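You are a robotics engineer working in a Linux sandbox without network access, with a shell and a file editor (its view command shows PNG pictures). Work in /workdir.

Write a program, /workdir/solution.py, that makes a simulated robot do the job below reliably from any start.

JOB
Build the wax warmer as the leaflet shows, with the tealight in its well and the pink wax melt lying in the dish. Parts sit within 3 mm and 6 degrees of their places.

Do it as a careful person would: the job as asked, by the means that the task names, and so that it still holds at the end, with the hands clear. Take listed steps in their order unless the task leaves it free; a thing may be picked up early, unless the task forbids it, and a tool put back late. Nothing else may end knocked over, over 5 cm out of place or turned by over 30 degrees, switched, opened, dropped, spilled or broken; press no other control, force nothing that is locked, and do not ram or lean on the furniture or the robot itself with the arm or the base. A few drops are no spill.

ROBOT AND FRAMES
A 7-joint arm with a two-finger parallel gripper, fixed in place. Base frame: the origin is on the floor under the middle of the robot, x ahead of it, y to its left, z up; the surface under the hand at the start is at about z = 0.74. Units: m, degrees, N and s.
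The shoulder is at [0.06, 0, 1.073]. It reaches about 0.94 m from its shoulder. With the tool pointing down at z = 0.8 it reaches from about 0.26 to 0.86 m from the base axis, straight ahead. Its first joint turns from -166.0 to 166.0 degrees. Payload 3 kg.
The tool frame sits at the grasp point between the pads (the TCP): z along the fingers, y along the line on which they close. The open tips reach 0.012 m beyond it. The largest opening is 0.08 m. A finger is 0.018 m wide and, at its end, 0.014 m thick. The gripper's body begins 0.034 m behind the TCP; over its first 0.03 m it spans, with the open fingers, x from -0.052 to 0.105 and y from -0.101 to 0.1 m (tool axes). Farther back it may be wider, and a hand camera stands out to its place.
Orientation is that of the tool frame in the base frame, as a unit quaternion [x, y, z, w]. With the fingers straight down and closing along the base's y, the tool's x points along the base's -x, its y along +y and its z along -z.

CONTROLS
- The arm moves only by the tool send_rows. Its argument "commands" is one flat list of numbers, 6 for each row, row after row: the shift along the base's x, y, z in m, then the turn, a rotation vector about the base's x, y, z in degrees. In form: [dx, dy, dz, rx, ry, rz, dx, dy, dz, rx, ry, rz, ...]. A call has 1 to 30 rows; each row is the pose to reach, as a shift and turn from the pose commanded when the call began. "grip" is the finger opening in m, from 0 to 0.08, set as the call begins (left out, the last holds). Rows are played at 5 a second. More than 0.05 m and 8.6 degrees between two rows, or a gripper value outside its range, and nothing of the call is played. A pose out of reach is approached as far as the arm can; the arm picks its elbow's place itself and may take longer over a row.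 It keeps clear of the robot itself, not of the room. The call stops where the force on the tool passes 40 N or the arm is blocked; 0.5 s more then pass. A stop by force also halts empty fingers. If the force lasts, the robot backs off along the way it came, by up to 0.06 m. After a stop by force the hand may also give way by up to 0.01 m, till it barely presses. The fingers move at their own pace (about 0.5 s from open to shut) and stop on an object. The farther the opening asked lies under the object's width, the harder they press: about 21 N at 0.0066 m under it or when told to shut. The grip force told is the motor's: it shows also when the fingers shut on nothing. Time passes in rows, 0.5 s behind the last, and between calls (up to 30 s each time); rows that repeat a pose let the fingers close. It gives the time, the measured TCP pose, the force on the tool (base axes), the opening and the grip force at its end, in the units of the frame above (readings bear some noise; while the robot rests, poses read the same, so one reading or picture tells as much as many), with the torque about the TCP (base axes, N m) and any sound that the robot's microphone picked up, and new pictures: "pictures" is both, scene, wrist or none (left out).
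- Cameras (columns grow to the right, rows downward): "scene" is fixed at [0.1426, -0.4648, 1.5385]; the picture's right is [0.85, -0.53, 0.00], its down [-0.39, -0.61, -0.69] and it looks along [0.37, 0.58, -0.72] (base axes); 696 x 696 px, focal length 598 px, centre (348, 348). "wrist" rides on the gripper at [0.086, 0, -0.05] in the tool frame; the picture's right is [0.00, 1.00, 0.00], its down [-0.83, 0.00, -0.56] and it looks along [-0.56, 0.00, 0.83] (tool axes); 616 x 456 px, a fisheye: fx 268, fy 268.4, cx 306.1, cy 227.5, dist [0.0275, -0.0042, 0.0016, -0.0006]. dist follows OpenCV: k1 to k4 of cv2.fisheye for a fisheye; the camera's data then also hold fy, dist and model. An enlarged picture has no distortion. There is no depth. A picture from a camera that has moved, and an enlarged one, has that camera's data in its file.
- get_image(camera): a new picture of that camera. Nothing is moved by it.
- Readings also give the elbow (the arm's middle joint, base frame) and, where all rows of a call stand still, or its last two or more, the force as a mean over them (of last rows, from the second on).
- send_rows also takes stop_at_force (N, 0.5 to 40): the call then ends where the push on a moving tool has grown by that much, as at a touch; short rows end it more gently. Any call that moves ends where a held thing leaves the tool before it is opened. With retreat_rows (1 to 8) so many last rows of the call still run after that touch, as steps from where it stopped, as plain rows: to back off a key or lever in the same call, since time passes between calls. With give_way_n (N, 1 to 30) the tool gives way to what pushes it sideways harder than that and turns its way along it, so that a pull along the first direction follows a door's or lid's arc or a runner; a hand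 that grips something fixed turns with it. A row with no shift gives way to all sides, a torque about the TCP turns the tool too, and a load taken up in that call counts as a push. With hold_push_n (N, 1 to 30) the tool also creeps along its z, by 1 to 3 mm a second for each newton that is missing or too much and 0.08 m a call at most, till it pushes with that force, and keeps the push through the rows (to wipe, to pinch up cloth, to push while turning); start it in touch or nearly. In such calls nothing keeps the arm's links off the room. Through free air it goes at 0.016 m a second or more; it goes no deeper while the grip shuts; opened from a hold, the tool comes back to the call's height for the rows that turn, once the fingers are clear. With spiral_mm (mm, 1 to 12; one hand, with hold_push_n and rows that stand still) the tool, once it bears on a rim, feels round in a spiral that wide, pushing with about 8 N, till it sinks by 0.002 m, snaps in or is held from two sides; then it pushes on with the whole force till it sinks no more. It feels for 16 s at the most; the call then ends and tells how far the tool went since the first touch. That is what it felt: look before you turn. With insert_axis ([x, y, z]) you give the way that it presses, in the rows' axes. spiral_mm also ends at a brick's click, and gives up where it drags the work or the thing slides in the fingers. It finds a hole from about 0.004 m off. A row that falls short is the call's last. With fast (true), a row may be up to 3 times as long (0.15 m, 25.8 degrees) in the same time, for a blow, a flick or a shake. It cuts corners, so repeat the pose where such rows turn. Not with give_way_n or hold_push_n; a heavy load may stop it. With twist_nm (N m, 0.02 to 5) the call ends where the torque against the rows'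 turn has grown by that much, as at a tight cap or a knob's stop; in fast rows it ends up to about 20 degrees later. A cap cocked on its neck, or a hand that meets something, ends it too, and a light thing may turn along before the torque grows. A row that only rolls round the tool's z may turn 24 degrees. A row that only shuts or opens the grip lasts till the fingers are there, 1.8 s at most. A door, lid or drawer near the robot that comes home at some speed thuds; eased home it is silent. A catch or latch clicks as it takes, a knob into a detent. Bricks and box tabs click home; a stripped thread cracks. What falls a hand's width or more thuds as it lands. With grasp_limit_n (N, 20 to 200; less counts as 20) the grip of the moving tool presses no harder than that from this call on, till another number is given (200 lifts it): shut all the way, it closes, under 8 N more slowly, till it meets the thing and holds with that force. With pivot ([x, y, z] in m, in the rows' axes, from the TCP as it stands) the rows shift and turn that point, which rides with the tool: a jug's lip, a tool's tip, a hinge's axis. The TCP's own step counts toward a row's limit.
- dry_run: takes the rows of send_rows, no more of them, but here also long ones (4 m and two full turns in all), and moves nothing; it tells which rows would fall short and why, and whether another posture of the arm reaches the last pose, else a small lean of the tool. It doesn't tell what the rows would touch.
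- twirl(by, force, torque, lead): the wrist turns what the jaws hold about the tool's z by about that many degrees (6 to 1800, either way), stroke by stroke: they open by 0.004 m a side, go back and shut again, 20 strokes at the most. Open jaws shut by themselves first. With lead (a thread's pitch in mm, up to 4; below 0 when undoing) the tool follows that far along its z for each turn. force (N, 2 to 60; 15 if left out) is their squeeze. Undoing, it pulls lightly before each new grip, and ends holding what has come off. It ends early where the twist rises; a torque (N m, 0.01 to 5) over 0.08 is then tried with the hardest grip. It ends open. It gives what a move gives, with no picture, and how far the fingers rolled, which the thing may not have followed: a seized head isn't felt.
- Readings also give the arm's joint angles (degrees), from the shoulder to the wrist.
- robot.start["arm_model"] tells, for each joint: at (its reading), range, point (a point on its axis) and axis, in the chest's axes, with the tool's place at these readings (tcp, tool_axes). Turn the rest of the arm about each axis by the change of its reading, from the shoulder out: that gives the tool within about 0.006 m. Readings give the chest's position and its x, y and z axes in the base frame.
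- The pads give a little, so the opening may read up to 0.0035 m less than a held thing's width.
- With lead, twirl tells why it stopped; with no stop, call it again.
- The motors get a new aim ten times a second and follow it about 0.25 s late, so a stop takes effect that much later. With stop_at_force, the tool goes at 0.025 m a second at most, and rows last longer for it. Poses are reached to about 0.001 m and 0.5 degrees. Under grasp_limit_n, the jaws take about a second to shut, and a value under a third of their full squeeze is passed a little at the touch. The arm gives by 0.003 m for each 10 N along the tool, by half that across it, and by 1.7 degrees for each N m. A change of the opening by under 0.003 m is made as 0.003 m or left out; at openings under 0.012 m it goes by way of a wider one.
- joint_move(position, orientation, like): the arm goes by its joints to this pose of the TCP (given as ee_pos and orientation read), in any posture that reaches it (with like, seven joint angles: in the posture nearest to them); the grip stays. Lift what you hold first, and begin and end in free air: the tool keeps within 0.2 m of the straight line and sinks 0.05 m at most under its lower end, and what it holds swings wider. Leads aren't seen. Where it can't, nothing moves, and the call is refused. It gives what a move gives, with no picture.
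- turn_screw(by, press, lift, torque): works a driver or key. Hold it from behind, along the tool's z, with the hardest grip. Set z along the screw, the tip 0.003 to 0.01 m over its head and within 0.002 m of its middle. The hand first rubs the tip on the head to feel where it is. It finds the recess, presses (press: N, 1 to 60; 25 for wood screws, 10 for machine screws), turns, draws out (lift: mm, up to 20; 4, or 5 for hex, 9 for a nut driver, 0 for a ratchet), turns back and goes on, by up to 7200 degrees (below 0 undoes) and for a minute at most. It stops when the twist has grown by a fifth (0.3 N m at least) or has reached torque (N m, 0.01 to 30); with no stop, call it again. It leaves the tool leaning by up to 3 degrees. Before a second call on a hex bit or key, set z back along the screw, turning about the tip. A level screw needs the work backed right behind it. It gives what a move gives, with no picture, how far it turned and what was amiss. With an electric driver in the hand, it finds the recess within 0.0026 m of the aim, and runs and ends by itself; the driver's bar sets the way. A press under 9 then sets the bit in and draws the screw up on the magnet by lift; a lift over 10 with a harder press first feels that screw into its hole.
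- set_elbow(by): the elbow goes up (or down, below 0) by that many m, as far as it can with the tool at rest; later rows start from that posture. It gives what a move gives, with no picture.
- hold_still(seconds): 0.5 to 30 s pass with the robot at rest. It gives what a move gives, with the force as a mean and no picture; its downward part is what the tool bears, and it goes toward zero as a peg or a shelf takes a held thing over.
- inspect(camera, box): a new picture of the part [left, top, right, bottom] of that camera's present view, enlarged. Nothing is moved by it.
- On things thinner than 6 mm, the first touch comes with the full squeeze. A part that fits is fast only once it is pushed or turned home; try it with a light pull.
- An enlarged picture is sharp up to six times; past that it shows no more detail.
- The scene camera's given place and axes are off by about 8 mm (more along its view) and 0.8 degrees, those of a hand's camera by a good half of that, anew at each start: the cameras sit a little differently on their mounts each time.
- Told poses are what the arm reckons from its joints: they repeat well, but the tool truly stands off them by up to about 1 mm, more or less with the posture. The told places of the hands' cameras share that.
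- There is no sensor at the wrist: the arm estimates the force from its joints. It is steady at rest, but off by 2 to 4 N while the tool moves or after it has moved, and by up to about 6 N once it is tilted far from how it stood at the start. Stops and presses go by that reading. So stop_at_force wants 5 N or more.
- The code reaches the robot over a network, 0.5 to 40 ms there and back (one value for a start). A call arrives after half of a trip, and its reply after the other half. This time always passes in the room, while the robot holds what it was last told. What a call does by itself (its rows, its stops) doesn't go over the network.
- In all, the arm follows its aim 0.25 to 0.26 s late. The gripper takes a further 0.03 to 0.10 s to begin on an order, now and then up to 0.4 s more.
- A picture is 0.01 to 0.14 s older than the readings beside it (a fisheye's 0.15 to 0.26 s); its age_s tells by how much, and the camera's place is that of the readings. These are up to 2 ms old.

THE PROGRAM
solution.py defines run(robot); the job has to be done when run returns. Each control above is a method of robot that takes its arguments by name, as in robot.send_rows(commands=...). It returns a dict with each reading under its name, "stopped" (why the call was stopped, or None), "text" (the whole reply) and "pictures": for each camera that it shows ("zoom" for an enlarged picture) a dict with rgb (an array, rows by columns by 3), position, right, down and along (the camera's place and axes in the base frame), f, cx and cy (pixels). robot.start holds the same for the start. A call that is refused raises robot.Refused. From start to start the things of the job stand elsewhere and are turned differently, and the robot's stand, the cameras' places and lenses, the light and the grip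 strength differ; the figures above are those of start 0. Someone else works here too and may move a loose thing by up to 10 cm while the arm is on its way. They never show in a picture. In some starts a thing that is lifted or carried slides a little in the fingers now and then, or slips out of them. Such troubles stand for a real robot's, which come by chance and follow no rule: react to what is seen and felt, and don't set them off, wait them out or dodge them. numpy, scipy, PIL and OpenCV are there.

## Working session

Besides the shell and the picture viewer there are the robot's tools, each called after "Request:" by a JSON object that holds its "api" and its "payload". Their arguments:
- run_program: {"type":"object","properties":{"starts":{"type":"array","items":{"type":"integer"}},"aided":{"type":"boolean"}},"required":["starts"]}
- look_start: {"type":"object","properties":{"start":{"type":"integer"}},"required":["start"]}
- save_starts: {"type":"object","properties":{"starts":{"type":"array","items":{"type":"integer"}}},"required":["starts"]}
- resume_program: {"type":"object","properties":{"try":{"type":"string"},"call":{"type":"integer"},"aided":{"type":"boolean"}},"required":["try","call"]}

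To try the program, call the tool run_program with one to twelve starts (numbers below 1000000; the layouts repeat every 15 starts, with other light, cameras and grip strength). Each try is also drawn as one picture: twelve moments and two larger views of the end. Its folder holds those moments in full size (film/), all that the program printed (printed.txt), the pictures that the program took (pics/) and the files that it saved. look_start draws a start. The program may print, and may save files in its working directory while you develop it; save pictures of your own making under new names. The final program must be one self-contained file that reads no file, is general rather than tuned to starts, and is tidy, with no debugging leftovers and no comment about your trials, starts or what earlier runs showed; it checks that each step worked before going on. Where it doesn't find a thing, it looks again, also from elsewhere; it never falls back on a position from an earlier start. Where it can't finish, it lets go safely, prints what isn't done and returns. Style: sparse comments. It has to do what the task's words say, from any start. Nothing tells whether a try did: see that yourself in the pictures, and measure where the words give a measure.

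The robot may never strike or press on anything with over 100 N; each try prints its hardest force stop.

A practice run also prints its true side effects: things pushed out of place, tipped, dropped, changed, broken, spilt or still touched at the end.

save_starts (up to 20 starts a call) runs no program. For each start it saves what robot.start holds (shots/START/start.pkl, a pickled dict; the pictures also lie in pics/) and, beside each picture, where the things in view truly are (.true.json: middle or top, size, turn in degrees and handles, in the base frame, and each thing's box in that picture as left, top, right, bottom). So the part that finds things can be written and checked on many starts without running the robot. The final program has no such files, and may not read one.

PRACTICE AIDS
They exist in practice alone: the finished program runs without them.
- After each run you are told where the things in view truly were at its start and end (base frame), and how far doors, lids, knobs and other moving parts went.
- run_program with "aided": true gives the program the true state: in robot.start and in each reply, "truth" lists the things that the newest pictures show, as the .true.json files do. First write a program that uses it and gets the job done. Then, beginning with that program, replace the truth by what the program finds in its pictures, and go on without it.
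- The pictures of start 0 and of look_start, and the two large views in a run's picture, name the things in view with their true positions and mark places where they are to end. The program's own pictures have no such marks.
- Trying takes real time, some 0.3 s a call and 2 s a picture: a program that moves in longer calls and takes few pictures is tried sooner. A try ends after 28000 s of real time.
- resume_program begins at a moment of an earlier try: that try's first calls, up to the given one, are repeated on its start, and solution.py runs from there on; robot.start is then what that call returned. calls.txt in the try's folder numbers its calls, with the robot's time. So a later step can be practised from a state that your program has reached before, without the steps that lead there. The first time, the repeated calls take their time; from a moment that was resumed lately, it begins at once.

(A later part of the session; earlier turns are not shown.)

Request:
{"api": "run_program", "payload": {"starts": [6,9,12,14,0,1], "aided": true}}

```text
start 6: the program ran to its end; ended at 231 s after 192 calls; force stops 0; side effects: none; picture: runs/011_start6/film.png
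truly, at the start (base frame, m): warmer foot middle [0.625, 0.192, 0.751], turned 163.0 degrees; brass post middle [0.676, 0.411, 0.788], turned -124.0 degrees; brass post middle [0.651, 0.373, 0.788], turned -124.0 degrees; brass post middle [0.626, 0.336, 0.788], turned -124.0 degrees; tealight middle [0.75, 0.323, 0.748], turned 99.0 degrees; dish ring middle [0.536, -0.002, 0.755], turned -66.0 degrees; wax dish middle [0.823, -0.183, 0.755], turned 25.0 degrees; wax melt middle [0.428, 0.32, 0.748], turned -114.0 degrees; post holder middle [0.651, 0.373, 0.751], turned -124.0 degrees
truly, at the end (base frame, m): warmer foot middle [0.625, 0.192, 0.751], turned 163.0 degrees; brass post middle [0.612, 0.148, 0.789], turned -84.0 degrees; brass post middle [0.594, 0.226, 0.789], turned -114.0 degrees; tealight middle [0.624, 0.193, 0.764], turned 99.0 degrees; dish ring middle [0.625, 0.193, 0.827], turned -77.0 degrees; wax dish middle [0.624, 0.193, 0.836], turned 65.0 degrees; wax melt middle [0.624, 0.192, 0.841], turned -134.0 degrees; post holder middle [0.651, 0.373, 0.751], turned -124.0 degrees; ring rest middle [0.529, 0.0, 0.746], turned -89.0 degrees; leaflet middle [0.919, 0.248, 0.873], turned -95.0 degrees

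start 9: the program ran to its end; ended at 236 s after 186 calls; force stops 0; side effects: none; picture: runs/011_start9/film.png
truly, at the start (base frame, m): warmer foot middle [0.399, 0.541, 0.751], turned -136.0 degrees; brass post middle [0.286, 0.746, 0.788], turned -30.0 degrees; brass post middle [0.325, 0.724, 0.788], turned -30.0 degrees; brass post middle [0.363, 0.701, 0.788], turned -30.0 degrees; tealight middle [0.268, 0.572, 0.748], turned -37.0 degrees; dish ring middle [0.535, 0.419, 0.755], turned 4.0 degrees; wax dish middle [0.69, 0.328, 0.755], turned -98.0 degrees; wax melt middle [0.454, 0.737, 0.748], turned 11.0 degrees
truly, at the end (base frame, m): warmer foot middle [0.399, 0.541, 0.751], turned -136.0 degrees; brass post middle [0.354, 0.529, 0.789], turned -70.0 degrees; brass post middle [0.431, 0.508, 0.789], turned -70.0 degrees; tealight middle [0.399, 0.54, 0.764], turned -7.0 degrees; dish ring middle [0.399, 0.54, 0.827], turned 104.0 degrees; wax dish middle [0.399, 0.54, 0.835], turned -68.0 degrees; wax melt middle [0.399, 0.539, 0.841], turned 32.0 degrees; ring rest middle [0.535, 0.419, 0.746], turned -16.0 degrees; post holder middle [0.325, 0.724, 0.751], turned -30.0 degrees; leaflet middle [0.588, 0.815, 0.873], turned -43.0 degrees

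start 12: the program ran to its end; ended at 240 s after 192 calls; force stops 0; side effects: none; picture: runs/011_start12/film.png
truly, at the start (base frame, m): warmer foot middle [0.447, 0.557, 0.751], turned -50.0 degrees; brass post middle [0.194, 0.696, 0.788], turned -28.0 degrees; brass post middle [0.234, 0.674, 0.788], turned -28.0 degrees; brass post middle [0.273, 0.653, 0.788], turned -28.0 degrees; tealight middle [0.291, 0.791, 0.748], turned -128.0 degrees; dish ring middle [0.528, 0.35, 0.755], turned -33.0 degrees; wax dish middle [0.737, 0.375, 0.755], turned -35.0 degrees; wax melt middle [0.348, 0.675, 0.748], turned 25.0 degrees; ring rest middle [0.528, 0.35, 0.746], turned -53.0 degrees; post holder middle [0.234, 0.674, 0.751], turned -28.0 degrees
truly, at the end (base frame, m): warmer foot middle [0.447, 0.557, 0.751], turned -50.0 degrees; brass post middle [0.455, 0.512, 0.79], turned -29.0 degrees; brass post middle [0.404, 0.573, 0.789], turned -88.0 degrees; brass post middle [0.483, 0.586, 0.789], turned -78.0 degrees; tealight middle [0.447, 0.557, 0.764], turned 52.0 degrees; dish ring middle [0.447, 0.557, 0.827], turned 70.0 degrees; wax dish middle [0.446, 0.557, 0.836], turned -5.0 degrees; wax melt middle [0.446, 0.557, 0.841], turned 85.0 degrees; leaflet middle [0.656, 0.74, 0.873], turned -56.0 degrees; ring rest middle [0.523, 0.343, 0.746], turned -52.0 degrees; post holder middle [0.234, 0.674, 0.751], turned -28.0 degrees

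start 14: the program ran to its end; ended at 347 s after 278 calls; force stops 0; side effects: none; picture: runs/011_start14/film.png
truly, at the start (base frame, m): warmer foot middle [0.55, 0.093, 0.751], turned 47.0 degrees; brass post middle [0.554, 0.351, 0.788], turned -72.0 degrees; brass post middle [0.568, 0.308, 0.788], turned -72.0 degrees; brass post middle [0.582, 0.266, 0.788], turned -72.0 degrees; tealight middle [0.733, 0.116, 0.748], turned 39.0 degrees; dish ring middle [0.677, -0.133, 0.755], turned -99.0 degrees; wax dish middle [0.837, -0.219, 0.755], turned 2.0 degrees; wax melt middle [0.752, 0.214, 0.748], turned -68.0 degrees; post holder middle [0.568, 0.308, 0.751], turned -72.0 degrees
truly, at the end (base frame, m): warmer foot middle [0.55, 0.093, 0.751], turned 47.0 degrees; brass post middle [0.517, 0.124, 0.789], turned -111.0 degrees; brass post middle [0.539, 0.048, 0.789], turned -122.0 degrees; tealight middle [0.55, 0.093, 0.764], turned 40.0 degrees; dish ring middle [0.55, 0.092, 0.827], turned -73.0 degrees; wax dish middle [0.549, 0.092, 0.835], turned 32.0 degrees; wax melt middle [0.548, 0.092, 0.841], turned -67.0 degrees; post holder middle [0.568, 0.308, 0.751], turned -72.0 degrees; ring rest middle [0.676, -0.133, 0.746], turned -119.0 degrees; leaflet middle [0.924, 0.119, 0.873], turned -91.0 degrees

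start 0: the program ran to its end; ended at 226 s after 185 calls; force stops 0; side effects: none; picture: runs/011_start0/film.png
truly, at the start (base frame, m): warmer foot middle [0.61, 0.127, 0.751], turned -4.0 degrees; brass post middle [0.613, 0.352, 0.788], turned -92.0 degrees; brass post middle [0.612, 0.307, 0.788], turned -92.0 degrees; brass post middle [0.61, 0.263, 0.788], turned -92.0 degrees; tealight middle [0.399, 0.253, 0.748], turned -8.0 degrees; dish ring middle [0.54, -0.023, 0.755], turned -88.0 degrees; wax dish middle [0.624, -0.266, 0.755], turned -76.0 degrees; wax melt middle [0.711, 0.236, 0.748], turned -39.0 degrees; post holder middle [0.612, 0.307, 0.751], turned -92.0 degrees
truly, at the end (base frame, m): warmer foot middle [0.61, 0.127, 0.751], turned -5.0 degrees; brass post middle [0.569, 0.107, 0.789], turned -112.0 degrees; brass post middle [0.648, 0.101, 0.789], turned -122.0 degrees; tealight middle [0.61, 0.127, 0.764], turned -38.0 degrees; dish ring middle [0.61, 0.127, 0.827], turned -124.0 degrees; wax dish middle [0.609, 0.127, 0.836], turned -38.0 degrees; wax melt middle [0.609, 0.127, 0.841], turned -33.0 degrees; ring rest middle [0.537, -0.021, 0.746], turned -109.0 degrees; post holder middle [0.612, 0.307, 0.751], turned -92.0 degrees; leaflet middle [0.867, 0.077, 0.873], turned -93.0 degrees

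start 1: the program ran to its end; ended at 224 s after 127 calls; force stops 0; side effects: none; picture: runs/011_start1/film.png
truly, at the start (base frame, m): warmer foot middle [0.499, 0.612, 0.751], turned -40.0 degrees; brass post middle [0.31, 0.554, 0.788], turned -24.0 degrees; brass post middle [0.351, 0.536, 0.788], turned -24.0 degrees; brass post middle [0.392, 0.517, 0.788], turned -24.0 degrees; tealight middle [0.281, 0.698, 0.748], turned 176.0 degrees; dish ring middle [0.644, 0.466, 0.755], turned 2.0 degrees; wax dish middle [0.766, 0.358, 0.755], turned 133.0 degrees; wax melt middle [0.256, 0.808, 0.748], turned 23.0 degrees; ring rest middle [0.644, 0.466, 0.746], turned -18.0 degrees; post holder middle [0.351, 0.536, 0.751], turned -24.0 degrees
truly, at the end (base frame, m): warmer foot middle [0.499, 0.612, 0.751], turned -40.0 degrees; brass post middle [0.31, 0.554, 0.788], turned -24.0 degrees; brass post middle [0.351, 0.536, 0.788], turned -24.0 degrees; brass post middle [0.429, 0.581, 0.746], turned -133.0 degrees; tealight middle [0.499, 0.612, 0.764], turned 156.0 degrees; dish ring middle [0.644, 0.466, 0.755], turned 2.0 degrees; wax dish middle [0.766, 0.358, 0.755], turned 133.0 degrees; wax melt middle [0.256, 0.808, 0.748], turned 23.0 degrees; post holder middle [0.351, 0.536, 0.751], turned -24.0 degrees; ring rest middle [0.644, 0.466, 0.746], turned -18.0 degrees; leaflet middle [0.779, 0.734, 0.873], turned -43.0 degrees
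Trouble the post cannot be reached
```

```bash
cd /workdir && ls && wc -l src/*.py dev/*.py && cat build.sh && cat src/a_geometry.py src/b_view.py
```

```text
a.png
b.png
build.sh
dev
e7.npy
m0.png
m1.png
m2.png
pics
runs
shots
show_truth.py
solution.py
src
start0
   173 src/a_geometry.py
   301 src/b_view.py
   289 src/c_search.py
   269 src/d_arm.py
    67 src/e_eyes.py
   297 src/f_job.py
   285 src/g_build.py
    28 dev/base0.py
    36 dev/base1.py
    27 dev/cal0.py
    40 dev/cal1.py
    33 dev/col.py
    11 dev/dump.py
     3 dev/ed.py
    21 dev/leaf0.py
    38 dev/lib.py
    11 dev/mont.py
    23 dev/replay.py
    11 dev/show.py
    12 dev/t2.py
     4 dev/t3.py
    14 dev/t4.py
    36 dev/t5.py
     8 dev/t6.py
    26 dev/t_fit.py
    18 dev/t_load.py
    23 dev/t_search.py
    97 dev/tail.py
    52 dev/vis0.py
  2253 total
#!/bin/bash
cd /workdir; cat src/*.py > solution.py
if [ "$1" != final ]; then cat dev/tail.py >> solution.py; python3 - <<'P'
s=open('solution.py').read()
open('solution.py','a').write('\n_SOURCE=%r\n'%s)
P
fi
python3 -c "import ast;ast.parse(open('solution.py').read())" && wc -l solution.py
"""Builds the wax warmer: tealight, three posts, ring, dish, wax melt, in the leaflet's order."""
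import copy
import itertools
from collections import namedtuple

import cv2
import numpy as np
from numpy.linalg import inv, norm
from scipy.optimize import least_squares, minimize
from scipy.spatial.transform import Rotation

# Lengths are in m, angles in degrees. A part's frame sits in the middle of its underside, z up.
TABLE = 0.74
FOOT_R, FOOT_H, WELL_R, WELL_DEPTH = 0.065, 0.022, 0.0196, 0.006
HOLE_CIRCLE, HOLE_R, HOLE_DEPTH = 0.046, 0.0061, 0.015
POST_R, POST_SHOULDER, POST_H = 0.006, 0.077, 0.085
RING_R, RING_BORE, RING_H, RING_HOLE_R = 0.057, 0.0317, 0.006, 0.0044
REST_L, REST_H, RAIL_W, RAIL_OFFSET = 0.12, 0.012, 0.01, 0.03
TEALIGHT_R, TEALIGHT_H, WAX_R = 0.019, 0.016, 0.0182
MELT_R, MELT_H = 0.017, 0.017
DISH_R, DISH_BORE, DISH_H, DISH_SEAT, DISH_FLOOR, DISH_FLARE = 0.0417, 0.0379, 0.0285, 0.009, 0.0115, 15.0
HOLDER_SIZE, HOLDER_PITCH, HOLDER_DEPTH = (0.14, 0.045, 0.022), 0.045, 0.016
LEAFLET_W, LEAFLET_L, LEAFLET_LEAN, LEAFLET_DEPTH = 0.42, 0.305, 60.0, 0.2
FINGER_TIP = 0.012
UP = np.array([0.0, 0.0, 1.0])

# Outer shapes as (radius, height) pairs.
PROFILES = {
    'foot': [(FOOT_R, 0), (FOOT_R, FOOT_H)],
    'tealight': [(TEALIGHT_R, 0), (TEALIGHT_R, TEALIGHT_H)],
    'post': [(POST_R, 0), (POST_R, POST_SHOULDER), (0.004, 0.082), (0.0023, POST_H)],
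    'ring': [(RING_R, 0), (RING_R, RING_H)],
    'dish': [(0.031, 0), (0.0358, 0.007), (DISH_R, DISH_H - 0.001), (DISH_R - 0.0006, DISH_H)],
    'melt': [(MELT_R, 0), (MELT_R, MELT_H)],
}


def ramp(x, low, high):
    return np.clip((x - low) / (high - low), 0, 1)


def unit(v):
    return v / np.maximum(norm(v, axis=-1, keepdims=True), 1e-12)


def wrap(angle, period=360.0):
    return (angle + period / 2) % period - period / 2


def heading(angle):
    a = np.radians(angle)
    return np.stack([np.cos(a), np.sin(a), np.zeros_like(a)], -1)


def azimuth(v):
    return np.degrees(np.arctan2(v[..., 1], v[..., 0]))


def pose(p=(0, 0, 0), R=np.eye(3)):
    T = np.eye(4)
    T[:3, :3], T[:3, 3] = R, p
    return T


def shift(x=0.0, y=0.0, z=0.0):
    return pose((x, y, z))


def turn(axis, angle):
    return pose(R=Rotation.from_euler(axis, angle, degrees=True).as_matrix())


def nudge(x):
    return pose(x[:3], Rotation.from_rotvec(x[3:6], degrees=True).as_matrix())


def upright(p, yaw=0.0):
    return pose(p) @ turn('z', yaw)


def pointing(axis):
    return pose(R=rotation_between(UP, axis).as_matrix())


def at_height(T, z):
    return shift(z=z - T[2, 3]) @ T


def apply(T, points):
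    return np.asarray(points) @ T[:3, :3].T + T[:3, 3]


def place_of(T):
    return T[..., :3, 3]


def yaw_of(T):
    return float(azimuth(T[:3, 0]))


def lean_of(T):
    return float(np.degrees(np.arccos(np.clip(T[2, 2], -1, 1))))


def gap(A, B):
    return float(norm(place_of(A) - place_of(B)))


def rotation_between(a, b):
    axis = np.cross(a, b)
    return Rotation.from_rotvec(unit(axis) * np.arctan2(norm(axis), a @ b))


def circle(radius, z, n=48):
    return heading(np.arange(n) * 360.0 / n) * radius + UP * z


def solid(profile, n=48):
    return np.vstack([circle(r, z, n) for r, z in profile])


def box(xs, ys, zs, step=1.0):
    """Points on the faces of a box."""
    axes = [np.linspace(a, b, int(np.ceil(abs(b - a) / step)) + 1) for a, b in (xs, ys, zs)]
    points = np.stack(np.meshgrid(*axes), -1).reshape(-1, 3)
    return points[np.any((points == points.min(0)) | (points == points.max(0)), axis=1)]


def kind(name):
    return name.rstrip('123')


def body_of(name, T):
    if name in ('holder', 'rest'):
        x, y, z = HOLDER_SIZE if name == 'holder' else (REST_L, 2 * RAIL_OFFSET + RAIL_W, REST_H)
        return apply(T, box((-x / 2, x / 2), (-y / 2, y / 2), (0, z)))
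    return apply(T, solid(PROFILES[kind(name)], 24))


def half_height(name):
    return body_of(name, np.eye(4))[:, 2].max() / 2


def middle_of(name, T):
    return apply(T, UP * half_height(name))


def top_of(name, T):
    return float(body_of(name, T)[:, 2].max())


def hole_places(z):
    return heading(np.arange(3) * 120.0) * HOLE_CIRCLE + UP * z


def slot_places():
    return np.array([[i * HOLDER_PITCH, 0, HOLDER_SIZE[2] - HOLDER_DEPTH] for i in (-1, 0, 1)])


def finger_blocks(opening, step=1.0):
    inner = opening / 2
    return [box((-x, x), (side * (inner + y0), side * (inner + y1)), zs, step) for side in (-1, 1)
            for x, y0, y1, zs in ((0.009, 0, 0.014, (-0.008, FINGER_TIP)),
                                  (0.010, 0.005, 0.021, (-0.018, -0.006)),
                                  (0.0105, 0.003, 0.027, (-0.04, -0.018)))]


def leaflet_points(u, s):
    """Places on the printed face, in the frame at the middle of its lower edge (y points back)."""
    u, s = np.broadcast_arrays(np.asarray(u, float), np.asarray(s, float))
    lean = np.radians(LEAFLET_LEAN)
    return np.stack([u, s * np.cos(lean), s * np.sin(lean)], -1)


class View:
    """One picture with its camera; colours are taken relative to those of the table."""

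    def __init__(self, picture, table_colour=None):
        u, _, vt = np.linalg.svd(np.array([picture['right'], picture['down'], picture['along']], float).T)
        self.T = self.told = pose(picture['position'], u @ vt)
        self.focal = np.array([picture['f'], picture.get('fy', picture['f'])], float)
        self.centre = np.array([picture['cx'], picture['cy']], float) - 0.5
        self.dist = picture.get('dist')
        rgb = cv2.GaussianBlur(np.asarray(picture['rgb'], np.float32), (0, 0), 0.9) + 8
        self.size = np.array(rgb.shape[1::-1])
        self.free = np.ones(rgb.shape[:2], np.uint8)
        if self.dist is not None:
            self._hide_lens_border(rgb)
        log = np.log(rgb)
        light, red, blue = log.mean(2), log[..., 0] - log[..., 1], log[..., 2] - log[..., 1]
        plain = (light > 4.2) & (abs(red - 0.04) < 0.12) & (abs(blue + 0.08) < 0.13)
        if plain.sum() < 100:
            plain = light > 0
        if table_colour is None:
            table_colour = np.median(red[plain]), np.median(blue[plain])
        self.table_colour = table_colour
        level = np.percentile(light[plain], 60)
        self.light, self.red, self.blue = light - level, red - table_colour[0], blue - table_colour[1]
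        self.rgb = (rgb / np.exp(level + np.array([table_colour[0], 0, table_colour[1]]))).astype(np.float32)
        self.maps = {}

    def _hide_lens_border(self, rgb):
        rows, cols = np.indices(rgb.shape[:2])
        radius = np.hypot(cols - self.centre[0], rows - self.centre[1])
        lit = rgb.max(2) > 40
        if lit.any():
            self.free[radius > np.percentile(radius[lit], 99.8) - 5] = 0

    @property
    def eye(self):
        return place_of(self.T)

    def map(self, name):
        if name not in self.maps:
            self.maps[name] = np.asarray(MAPS[name](self), np.float32)
        return self.maps[name]

    def project(self, points, T=None):
        T = self.T if T is None else T
        d = (np.asarray(points) - T[:3, 3]) @ T[:3, :3]
        if self.dist is None:
            return d[..., :2] / np.maximum(d[..., 2:], 1e-3) * self.focal + self.centre
        r = np.hypot(d[..., 0], d[..., 1]) + 1e-12
        t = np.arctan2(r, d[..., 2])
        bent = t * np.polyval([*self.dist[::-1], 1.0], np.minimum(t * t, 2.5))
        return d[..., :2] * (bent / r)[..., None] * self.focal + self.centre

    def ray(self, pixel):
        m = (np.asarray(pixel, float) - self.centre) / self.focal
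        if self.dist is None:
            return self.T[:3, :3] @ unit(np.r_[m, 1.0])
        t = bent = norm(m)
        for _ in range(6):
            t = bent / np.polyval([*self.dist[::-1], 1.0], t * t)
        return self.T[:3, :3] @ np.r_[unit(m) * np.sin(t), np.cos(t)]

    def pixel_size(self, point):
        return float(norm(point - self.eye) / self.focal[0])

    def read(self, image, pixels, nearest=False):
        grid = np.clip(pixels, -1e4, 1e4).astype(np.float32)
        flat = grid if grid.ndim == 3 else grid.reshape(1, -1, 2)
        out = cv2.remap(image, flat[..., 0], flat[..., 1], cv2.INTER_NEAREST if nearest else cv2.INTER_LINEAR)
        return out.reshape(grid.shape[:-1] + image.shape[2:])

    def sample(self, name, points):
        """A map's values at these places, and which of the places are in plain sight."""
        pixels = self.project(points)
        return self.read(self.map(name), pixels), self.read(self.free, pixels, True) > 0

    def without(self, bodies, margin=0.001):
        """The same view with what these convex bodies cover left out."""
        other = copy.copy(self)
        other.free = self.free.copy()
        for body in bodies:
            body = body[unit(body - self.eye) @ self.T[:3, 2] > 0.1]
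            if len(body) > 2:
                hull = cv2.convexHull(np.clip(self.project(body), -8000, 8000).round().astype(np.int32))
                cv2.fillConvexPoly(other.free, hull, 0)
                width = int(2 * margin / self.pixel_size(body.mean(0))) + 1
                cv2.polylines(other.free, [hull], True, 0, min(width, 200))
        return other

    def without_hand(self, tool, opening, margin):
        palm = [box((0.0, 0.032), (y, y + 0.02), (-0.05, -0.036)) for y in np.arange(-0.104, 0.1, 0.02)]
        return self.without([apply(tool, b) for b in finger_blocks(opening, 0.01) + palm], margin)


MAPS = {
    'light': lambda v: v.light,
    'yellowness': lambda v: -v.blue,
    'colour': lambda v: v.rgb,
    'shade': lambda v: np.log(v.rgb) * 0.6,
    'cream edge': lambda v: -2.5 * v.blue,
    'dim': lambda v: -v.rgb.mean(2),
    'low red': lambda v: -v.rgb[..., 0],
    'teal edge': lambda v: v.rgb[..., 1:].mean(2) - v.rgb[..., 0],
    'pink edge': lambda v: v.rgb[..., 0] - v.rgb[..., 1],
    'gold edge': lambda v: v.rgb[..., 0] - v.rgb[..., 2],
    'teal': lambda v: ramp(-v.red, 0.2, 0.4),
    'pink': lambda v: ramp(v.red, 0.15, 0.3) * ramp(v.blue, 0.03, 0.11),
    'wood': lambda v: ramp(-v.blue, 0.12, 0.26) * ramp(v.red, 0.03, 0.12) * ramp(-v.blue - v.red, -0.03, 0.05),
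    'brass': lambda v: ramp(-v.blue, 0.36, 0.55) * ramp(-v.blue - v.red, 0.15, 0.3),
    'plain': lambda v: 1 - ramp(np.hypot(v.red, v.blue), 0.1, 0.2),
    'black': lambda v: ramp(-v.light, 0.65, 0.9) * (1 - ramp(np.hypot(v.red, v.blue), 0.2, 0.35)),
}


# An edge is (points, tangents, outward directions, map): the map is high on the inner side.

def subset(edge, chosen):
    return tuple(part[chosen] for part in edge[:3]) + edge[3:]


def rim(radius, z, name, n=60, centre=(0, 0, 0), inward=False, keep=None):
    out = circle(1.0, 0, n)
    edge = out * radius + UP * z + centre, np.cross(UP, out), -out if inward else out, name
    return edge if keep is None else subset(edge, keep(edge[0], edge[2]))


def wall_hidden(eye):
    return lambda points, out: np.sum((eye - points) * out, 1) < 0


def wall_seen(eye):
    return lambda points, out: np.sum((eye - points) * out, 1) > 0


def outline(body, eye, name, spacing=0.002):
    """The contour of a convex body as seen from the eye."""
    ahead = unit(body.mean(0) - eye)
    side = unit(np.cross(ahead, np.eye(3)[np.argmin(abs(ahead))]))
    rays = body - eye
    flat = rays @ np.c_[side, np.cross(ahead, side)] / np.maximum(rays @ ahead, 1e-3)[:, None]
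    corners = body[cv2.convexHull((flat * 1000).astype(np.float32), returnPoints=False).ravel()]
    steps = np.roll(corners, -1, 0) - corners
    ends = np.cumsum(norm(steps, axis=1))
    along = np.arange(spacing / 2, ends[-1], spacing)
    i = np.searchsorted(ends, along)
    tangents = unit(steps[i])
    points = corners[i] + steps[i] - tangents * (ends[i] - along)[:, None]
    out = unit(np.cross(tangents, points - eye))
    return points, tangents, out * np.sign(np.sum(out * (points - body.mean(0)), 1))[:, None], name


def foot_edges(eye, well=True, filled=()):
    edges = [rim(FOOT_R, FOOT_H, 'dim', 120, keep=wall_hidden(eye))] + [rim(WELL_R, FOOT_H, 'colour', 48)] * well
    for i, hole in enumerate(hole_places(FOOT_H)):
        if i in filled:
            points, *rest = outline(solid([(POST_R, 0), (POST_R, POST_SHOULDER - HOLE_DEPTH)]) + hole, eye, 'gold edge', 0.0025)
            edges.append(subset((points, *rest), points[:, 2] < FOOT_H + POST_SHOULDER - HOLE_DEPTH - 0.001))
        else:
            edges.append(rim(HOLE_R, 0, 'dim', 24, hole))
    return edges


def ring_edges(eye, holes=True, bore=True):
    edges = [outline(solid(PROFILES['ring'], 120), eye, 'low red', 0.003)]
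    if bore:
        edges += [rim(RING_BORE, RING_H, 'low red', inward=True, keep=wall_hidden(eye)),
                  rim(RING_BORE, 0, 'low red', inward=True, keep=wall_seen(eye))]
    return edges + [rim(RING_HOLE_R, 0, 'shade', 20, c) for c in hole_places(RING_H)] * holes


def post_edges(eye, buried=0.0):
    edge = outline(solid([(POST_R, buried)] + PROFILES['post'][1:]), eye, 'gold edge', 0.001)
    z = edge[0][:, 2]
    base = z < buried + 1e-5
    return [subset(edge, chosen) for chosen in (~base & (z < POST_SHOULDER), base, z > POST_SHOULDER + 0.0047)]


def tealight_edges(eye, sunk=False):
    return [rim(WAX_R, TEALIGHT_H, 'cream edge', 72), rim(TEALIGHT_R, 0, 'shade', 60, keep=wall_seen(eye))][:2 - sunk]


def dish_edges(eye):
    return [outline(solid(PROFILES['dish'][1:], 96), eye, 'teal edge'), rim(DISH_BORE, DISH_H, 'light', inward=True)]


def melt_edges(eye):
    mean_radius = MELT_R - 0.0007
    return [rim(mean_radius, MELT_H, 'pink edge', 90), rim(mean_radius, 0, 'pink edge', 90, keep=wall_seen(eye))]


def holder_edges(eye):
    x, y, z = HOLDER_SIZE
    return [outline(box((-x / 2, x / 2), (-y / 2, y / 2), (0, z)), eye, 'gold edge', 0.003)]


def trace(view, edges, T, reach):
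    """Looks across each edge for its image: model points, pixels, pixel normals, whether found, which edge."""
    pixel = view.pixel_size(place_of(T))
    step = max(0.5, 0.00012 / pixel)
    half = 3 + max(5, round(reach / pixel / step))
    offsets = np.arange(-half, half + 1) * step
    out = [(np.zeros((0, 3)), np.zeros((0, 2)), np.zeros((0, 2)), np.zeros(0, bool), np.zeros(0, int))]
    for number, (local, tangents, outward, name) in enumerate(edges):
        pixels = view.project(apply(T, local))
        clear = np.all((pixels > 3) & (pixels < view.size - 4), axis=1)
        if clear.any():
            clear &= view.read(view.free, pixels, True) > 0
        if not clear.any():
            continue
        local, pixels = local[clear], pixels[clear]
        along = unit(view.project(apply(T, local + 1e-4 * tangents[clear])) - pixels)
        across = np.c_[along[:, 1], -along[:, 0]]
        away = view.project(apply(T, local + 1e-4 * outward[clear])) - pixels
        across *= np.where(np.sum(across * away, 1) < 0, -1, 1)[:, None]
        grid = pixels[:, None] + offsets[None, :, None] * across[:, None]
        profile = sum(view.read(view.map(name), grid + 1.3 * k * step * along[:, None]) for k in range(-2, 3)) / 5
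        slope = profile[:, :-2] - profile[:, 2:]
        if slope.ndim == 3:
            slope = norm(slope, axis=2) / np.sqrt(3)
        usable = (view.read(view.free, grid, True) > 0) & np.all((grid > 1) & (grid < view.size - 2), axis=2)
        before, here, after = slope[:, :-2], slope[:, 1:-1], slope[:, 2:]
        peaks = (here >= before) & (here >= after) & usable[:, :-4] & usable[:, 4:]
        merit = np.where(peaks, here, 0) * (1 - 0.5 * (offsets[2:-2] / offsets[-1]) ** 2)
        pick = np.arange(len(local)), merit.argmax(1)
        bend = np.minimum(before[pick] - 2 * here[pick] + after[pick], -1e-9)
        offset = offsets[2:-2][pick[1]] + step / 2 * np.clip((before[pick] - after[pick]) / bend, -1, 1)
        found = peaks[pick] & (here[pick] > 0.009)
        out.append((local, pixels + offset[:, None] * across, across, found, np.full(len(local), number)))
    return tuple(np.concatenate(part) for part in zip(*out))


class Fit:
    """Fits a model's edges to a view. spread: how far the pose may stray along and about the frame's axes."""

    def __init__(self, view, model, guess, spread, reach=0.004, frame=None, tolerance=0.0005):
        frame = guess if frame is None else frame
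        inner = inv(frame) @ guess
        spread = np.asarray(spread, float)
        steps = np.diag([1e-5] * 3 + [1e-2] * 3)
        pixel = view.pixel_size(place_of(guess))
        tolerance = max(tolerance, pixel)
        x = np.zeros(6)
        self.view, self.T, self.quality, self.evenness, self.count = view, guess, 0.0, 0.0, 0
        for width in np.geomspace(max(reach, 2 * tolerance), 2 * tolerance, 6):
            local, pixels, normals, found, edge = trace(view, model(apply(inv(self.T), view.eye)), self.T, width)
            if found.sum() < 12:
                return
            self.points, self.pixels, self.normals = local[found], pixels[found], normals[found]
            noise = 0.0002 * np.sqrt(found.sum() / 25)
            for _ in range(4):
                error = self.misfit(frame @ nudge(x) @ inner) * pixel
                slopes = np.array([(self.misfit(frame @ nudge(x + s) @ inner) * pixel - error) / s.sum()
                                   for s in steps]).T * spread
                weights = 1 / (1 + (error / (width / 3.5)) ** 2) / noise ** 2
                x = x - spread * np.linalg.solve(slopes.T @ (slopes * weights[:, None]) + np.eye(6),
                                                 slopes.T @ (weights * error) + x / spread)
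            self.T = frame @ nudge(x) @ inner
        self.inliers = abs(self.misfit(self.T)) * pixel < tolerance
        self.count = int(self.inliers.sum())
        self.quality = self.count / len(found)
        totals = np.bincount(edge)
        matched = np.bincount(edge[found], self.inliers, len(totals))
        self.evenness = float(np.mean((matched / np.maximum(totals, 1))[totals >= min(5, totals.max())]))

    def misfit(self, T, camera=None):
        return np.sum((self.view.project(apply(T, self.points), camera) - self.pixels) * self.normals, 1)

    def good(self, quality=0.55, count=25):
        return self.quality >= quality and self.count >= count


def best_fit(fit, guess, apart=0.004):
    """Fits from the guess and, unless that matches closely, from places around it."""
    first = fit(guess)
    if first.good(0.93):
        return first
    others = [fit(first.T @ pose(heading(angle) * apart)) for angle in (0, 90, 180, 270)]
    best = max(others, key=lambda f: f.count)
    return best if best.count > first.count + 3 else first



def joint_fit(views, model, guess, middle, tolerance):
    """The whole pose of a round part from several views, with the share of its edges that they confirm."""
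    spread = np.array([0.01, 0.01, 0.01, 15, 15, 15])
    T = guess
    for reach in (0.008, 0.004, 0.002):
        frame = T @ shift(z=middle)
        fits = [Fit(view, model, T, spread * [1, 1, 1, 1, 1, 0.001] * reach / 0.008, reach, frame, tolerance) for view in views]
        if not all(fit.count for fit in fits):
            return 0.0, guess

        def moved(u):
            return frame @ nudge(np.r_[u, 0] * spread) @ shift(z=-middle)

        def errors(u):
            return np.concatenate([u] + [fit.misfit(moved(u))[fit.inliers] / 2 for fit in fits])
        T = moved(least_squares(errors, np.zeros(5), loss='soft_l1').x)
    still = [0.0003] * 3 + [0.2] * 3
    return float(np.mean([Fit(view, model, T, still, 0.001, tolerance=tolerance).evenness for view in views])), T
```

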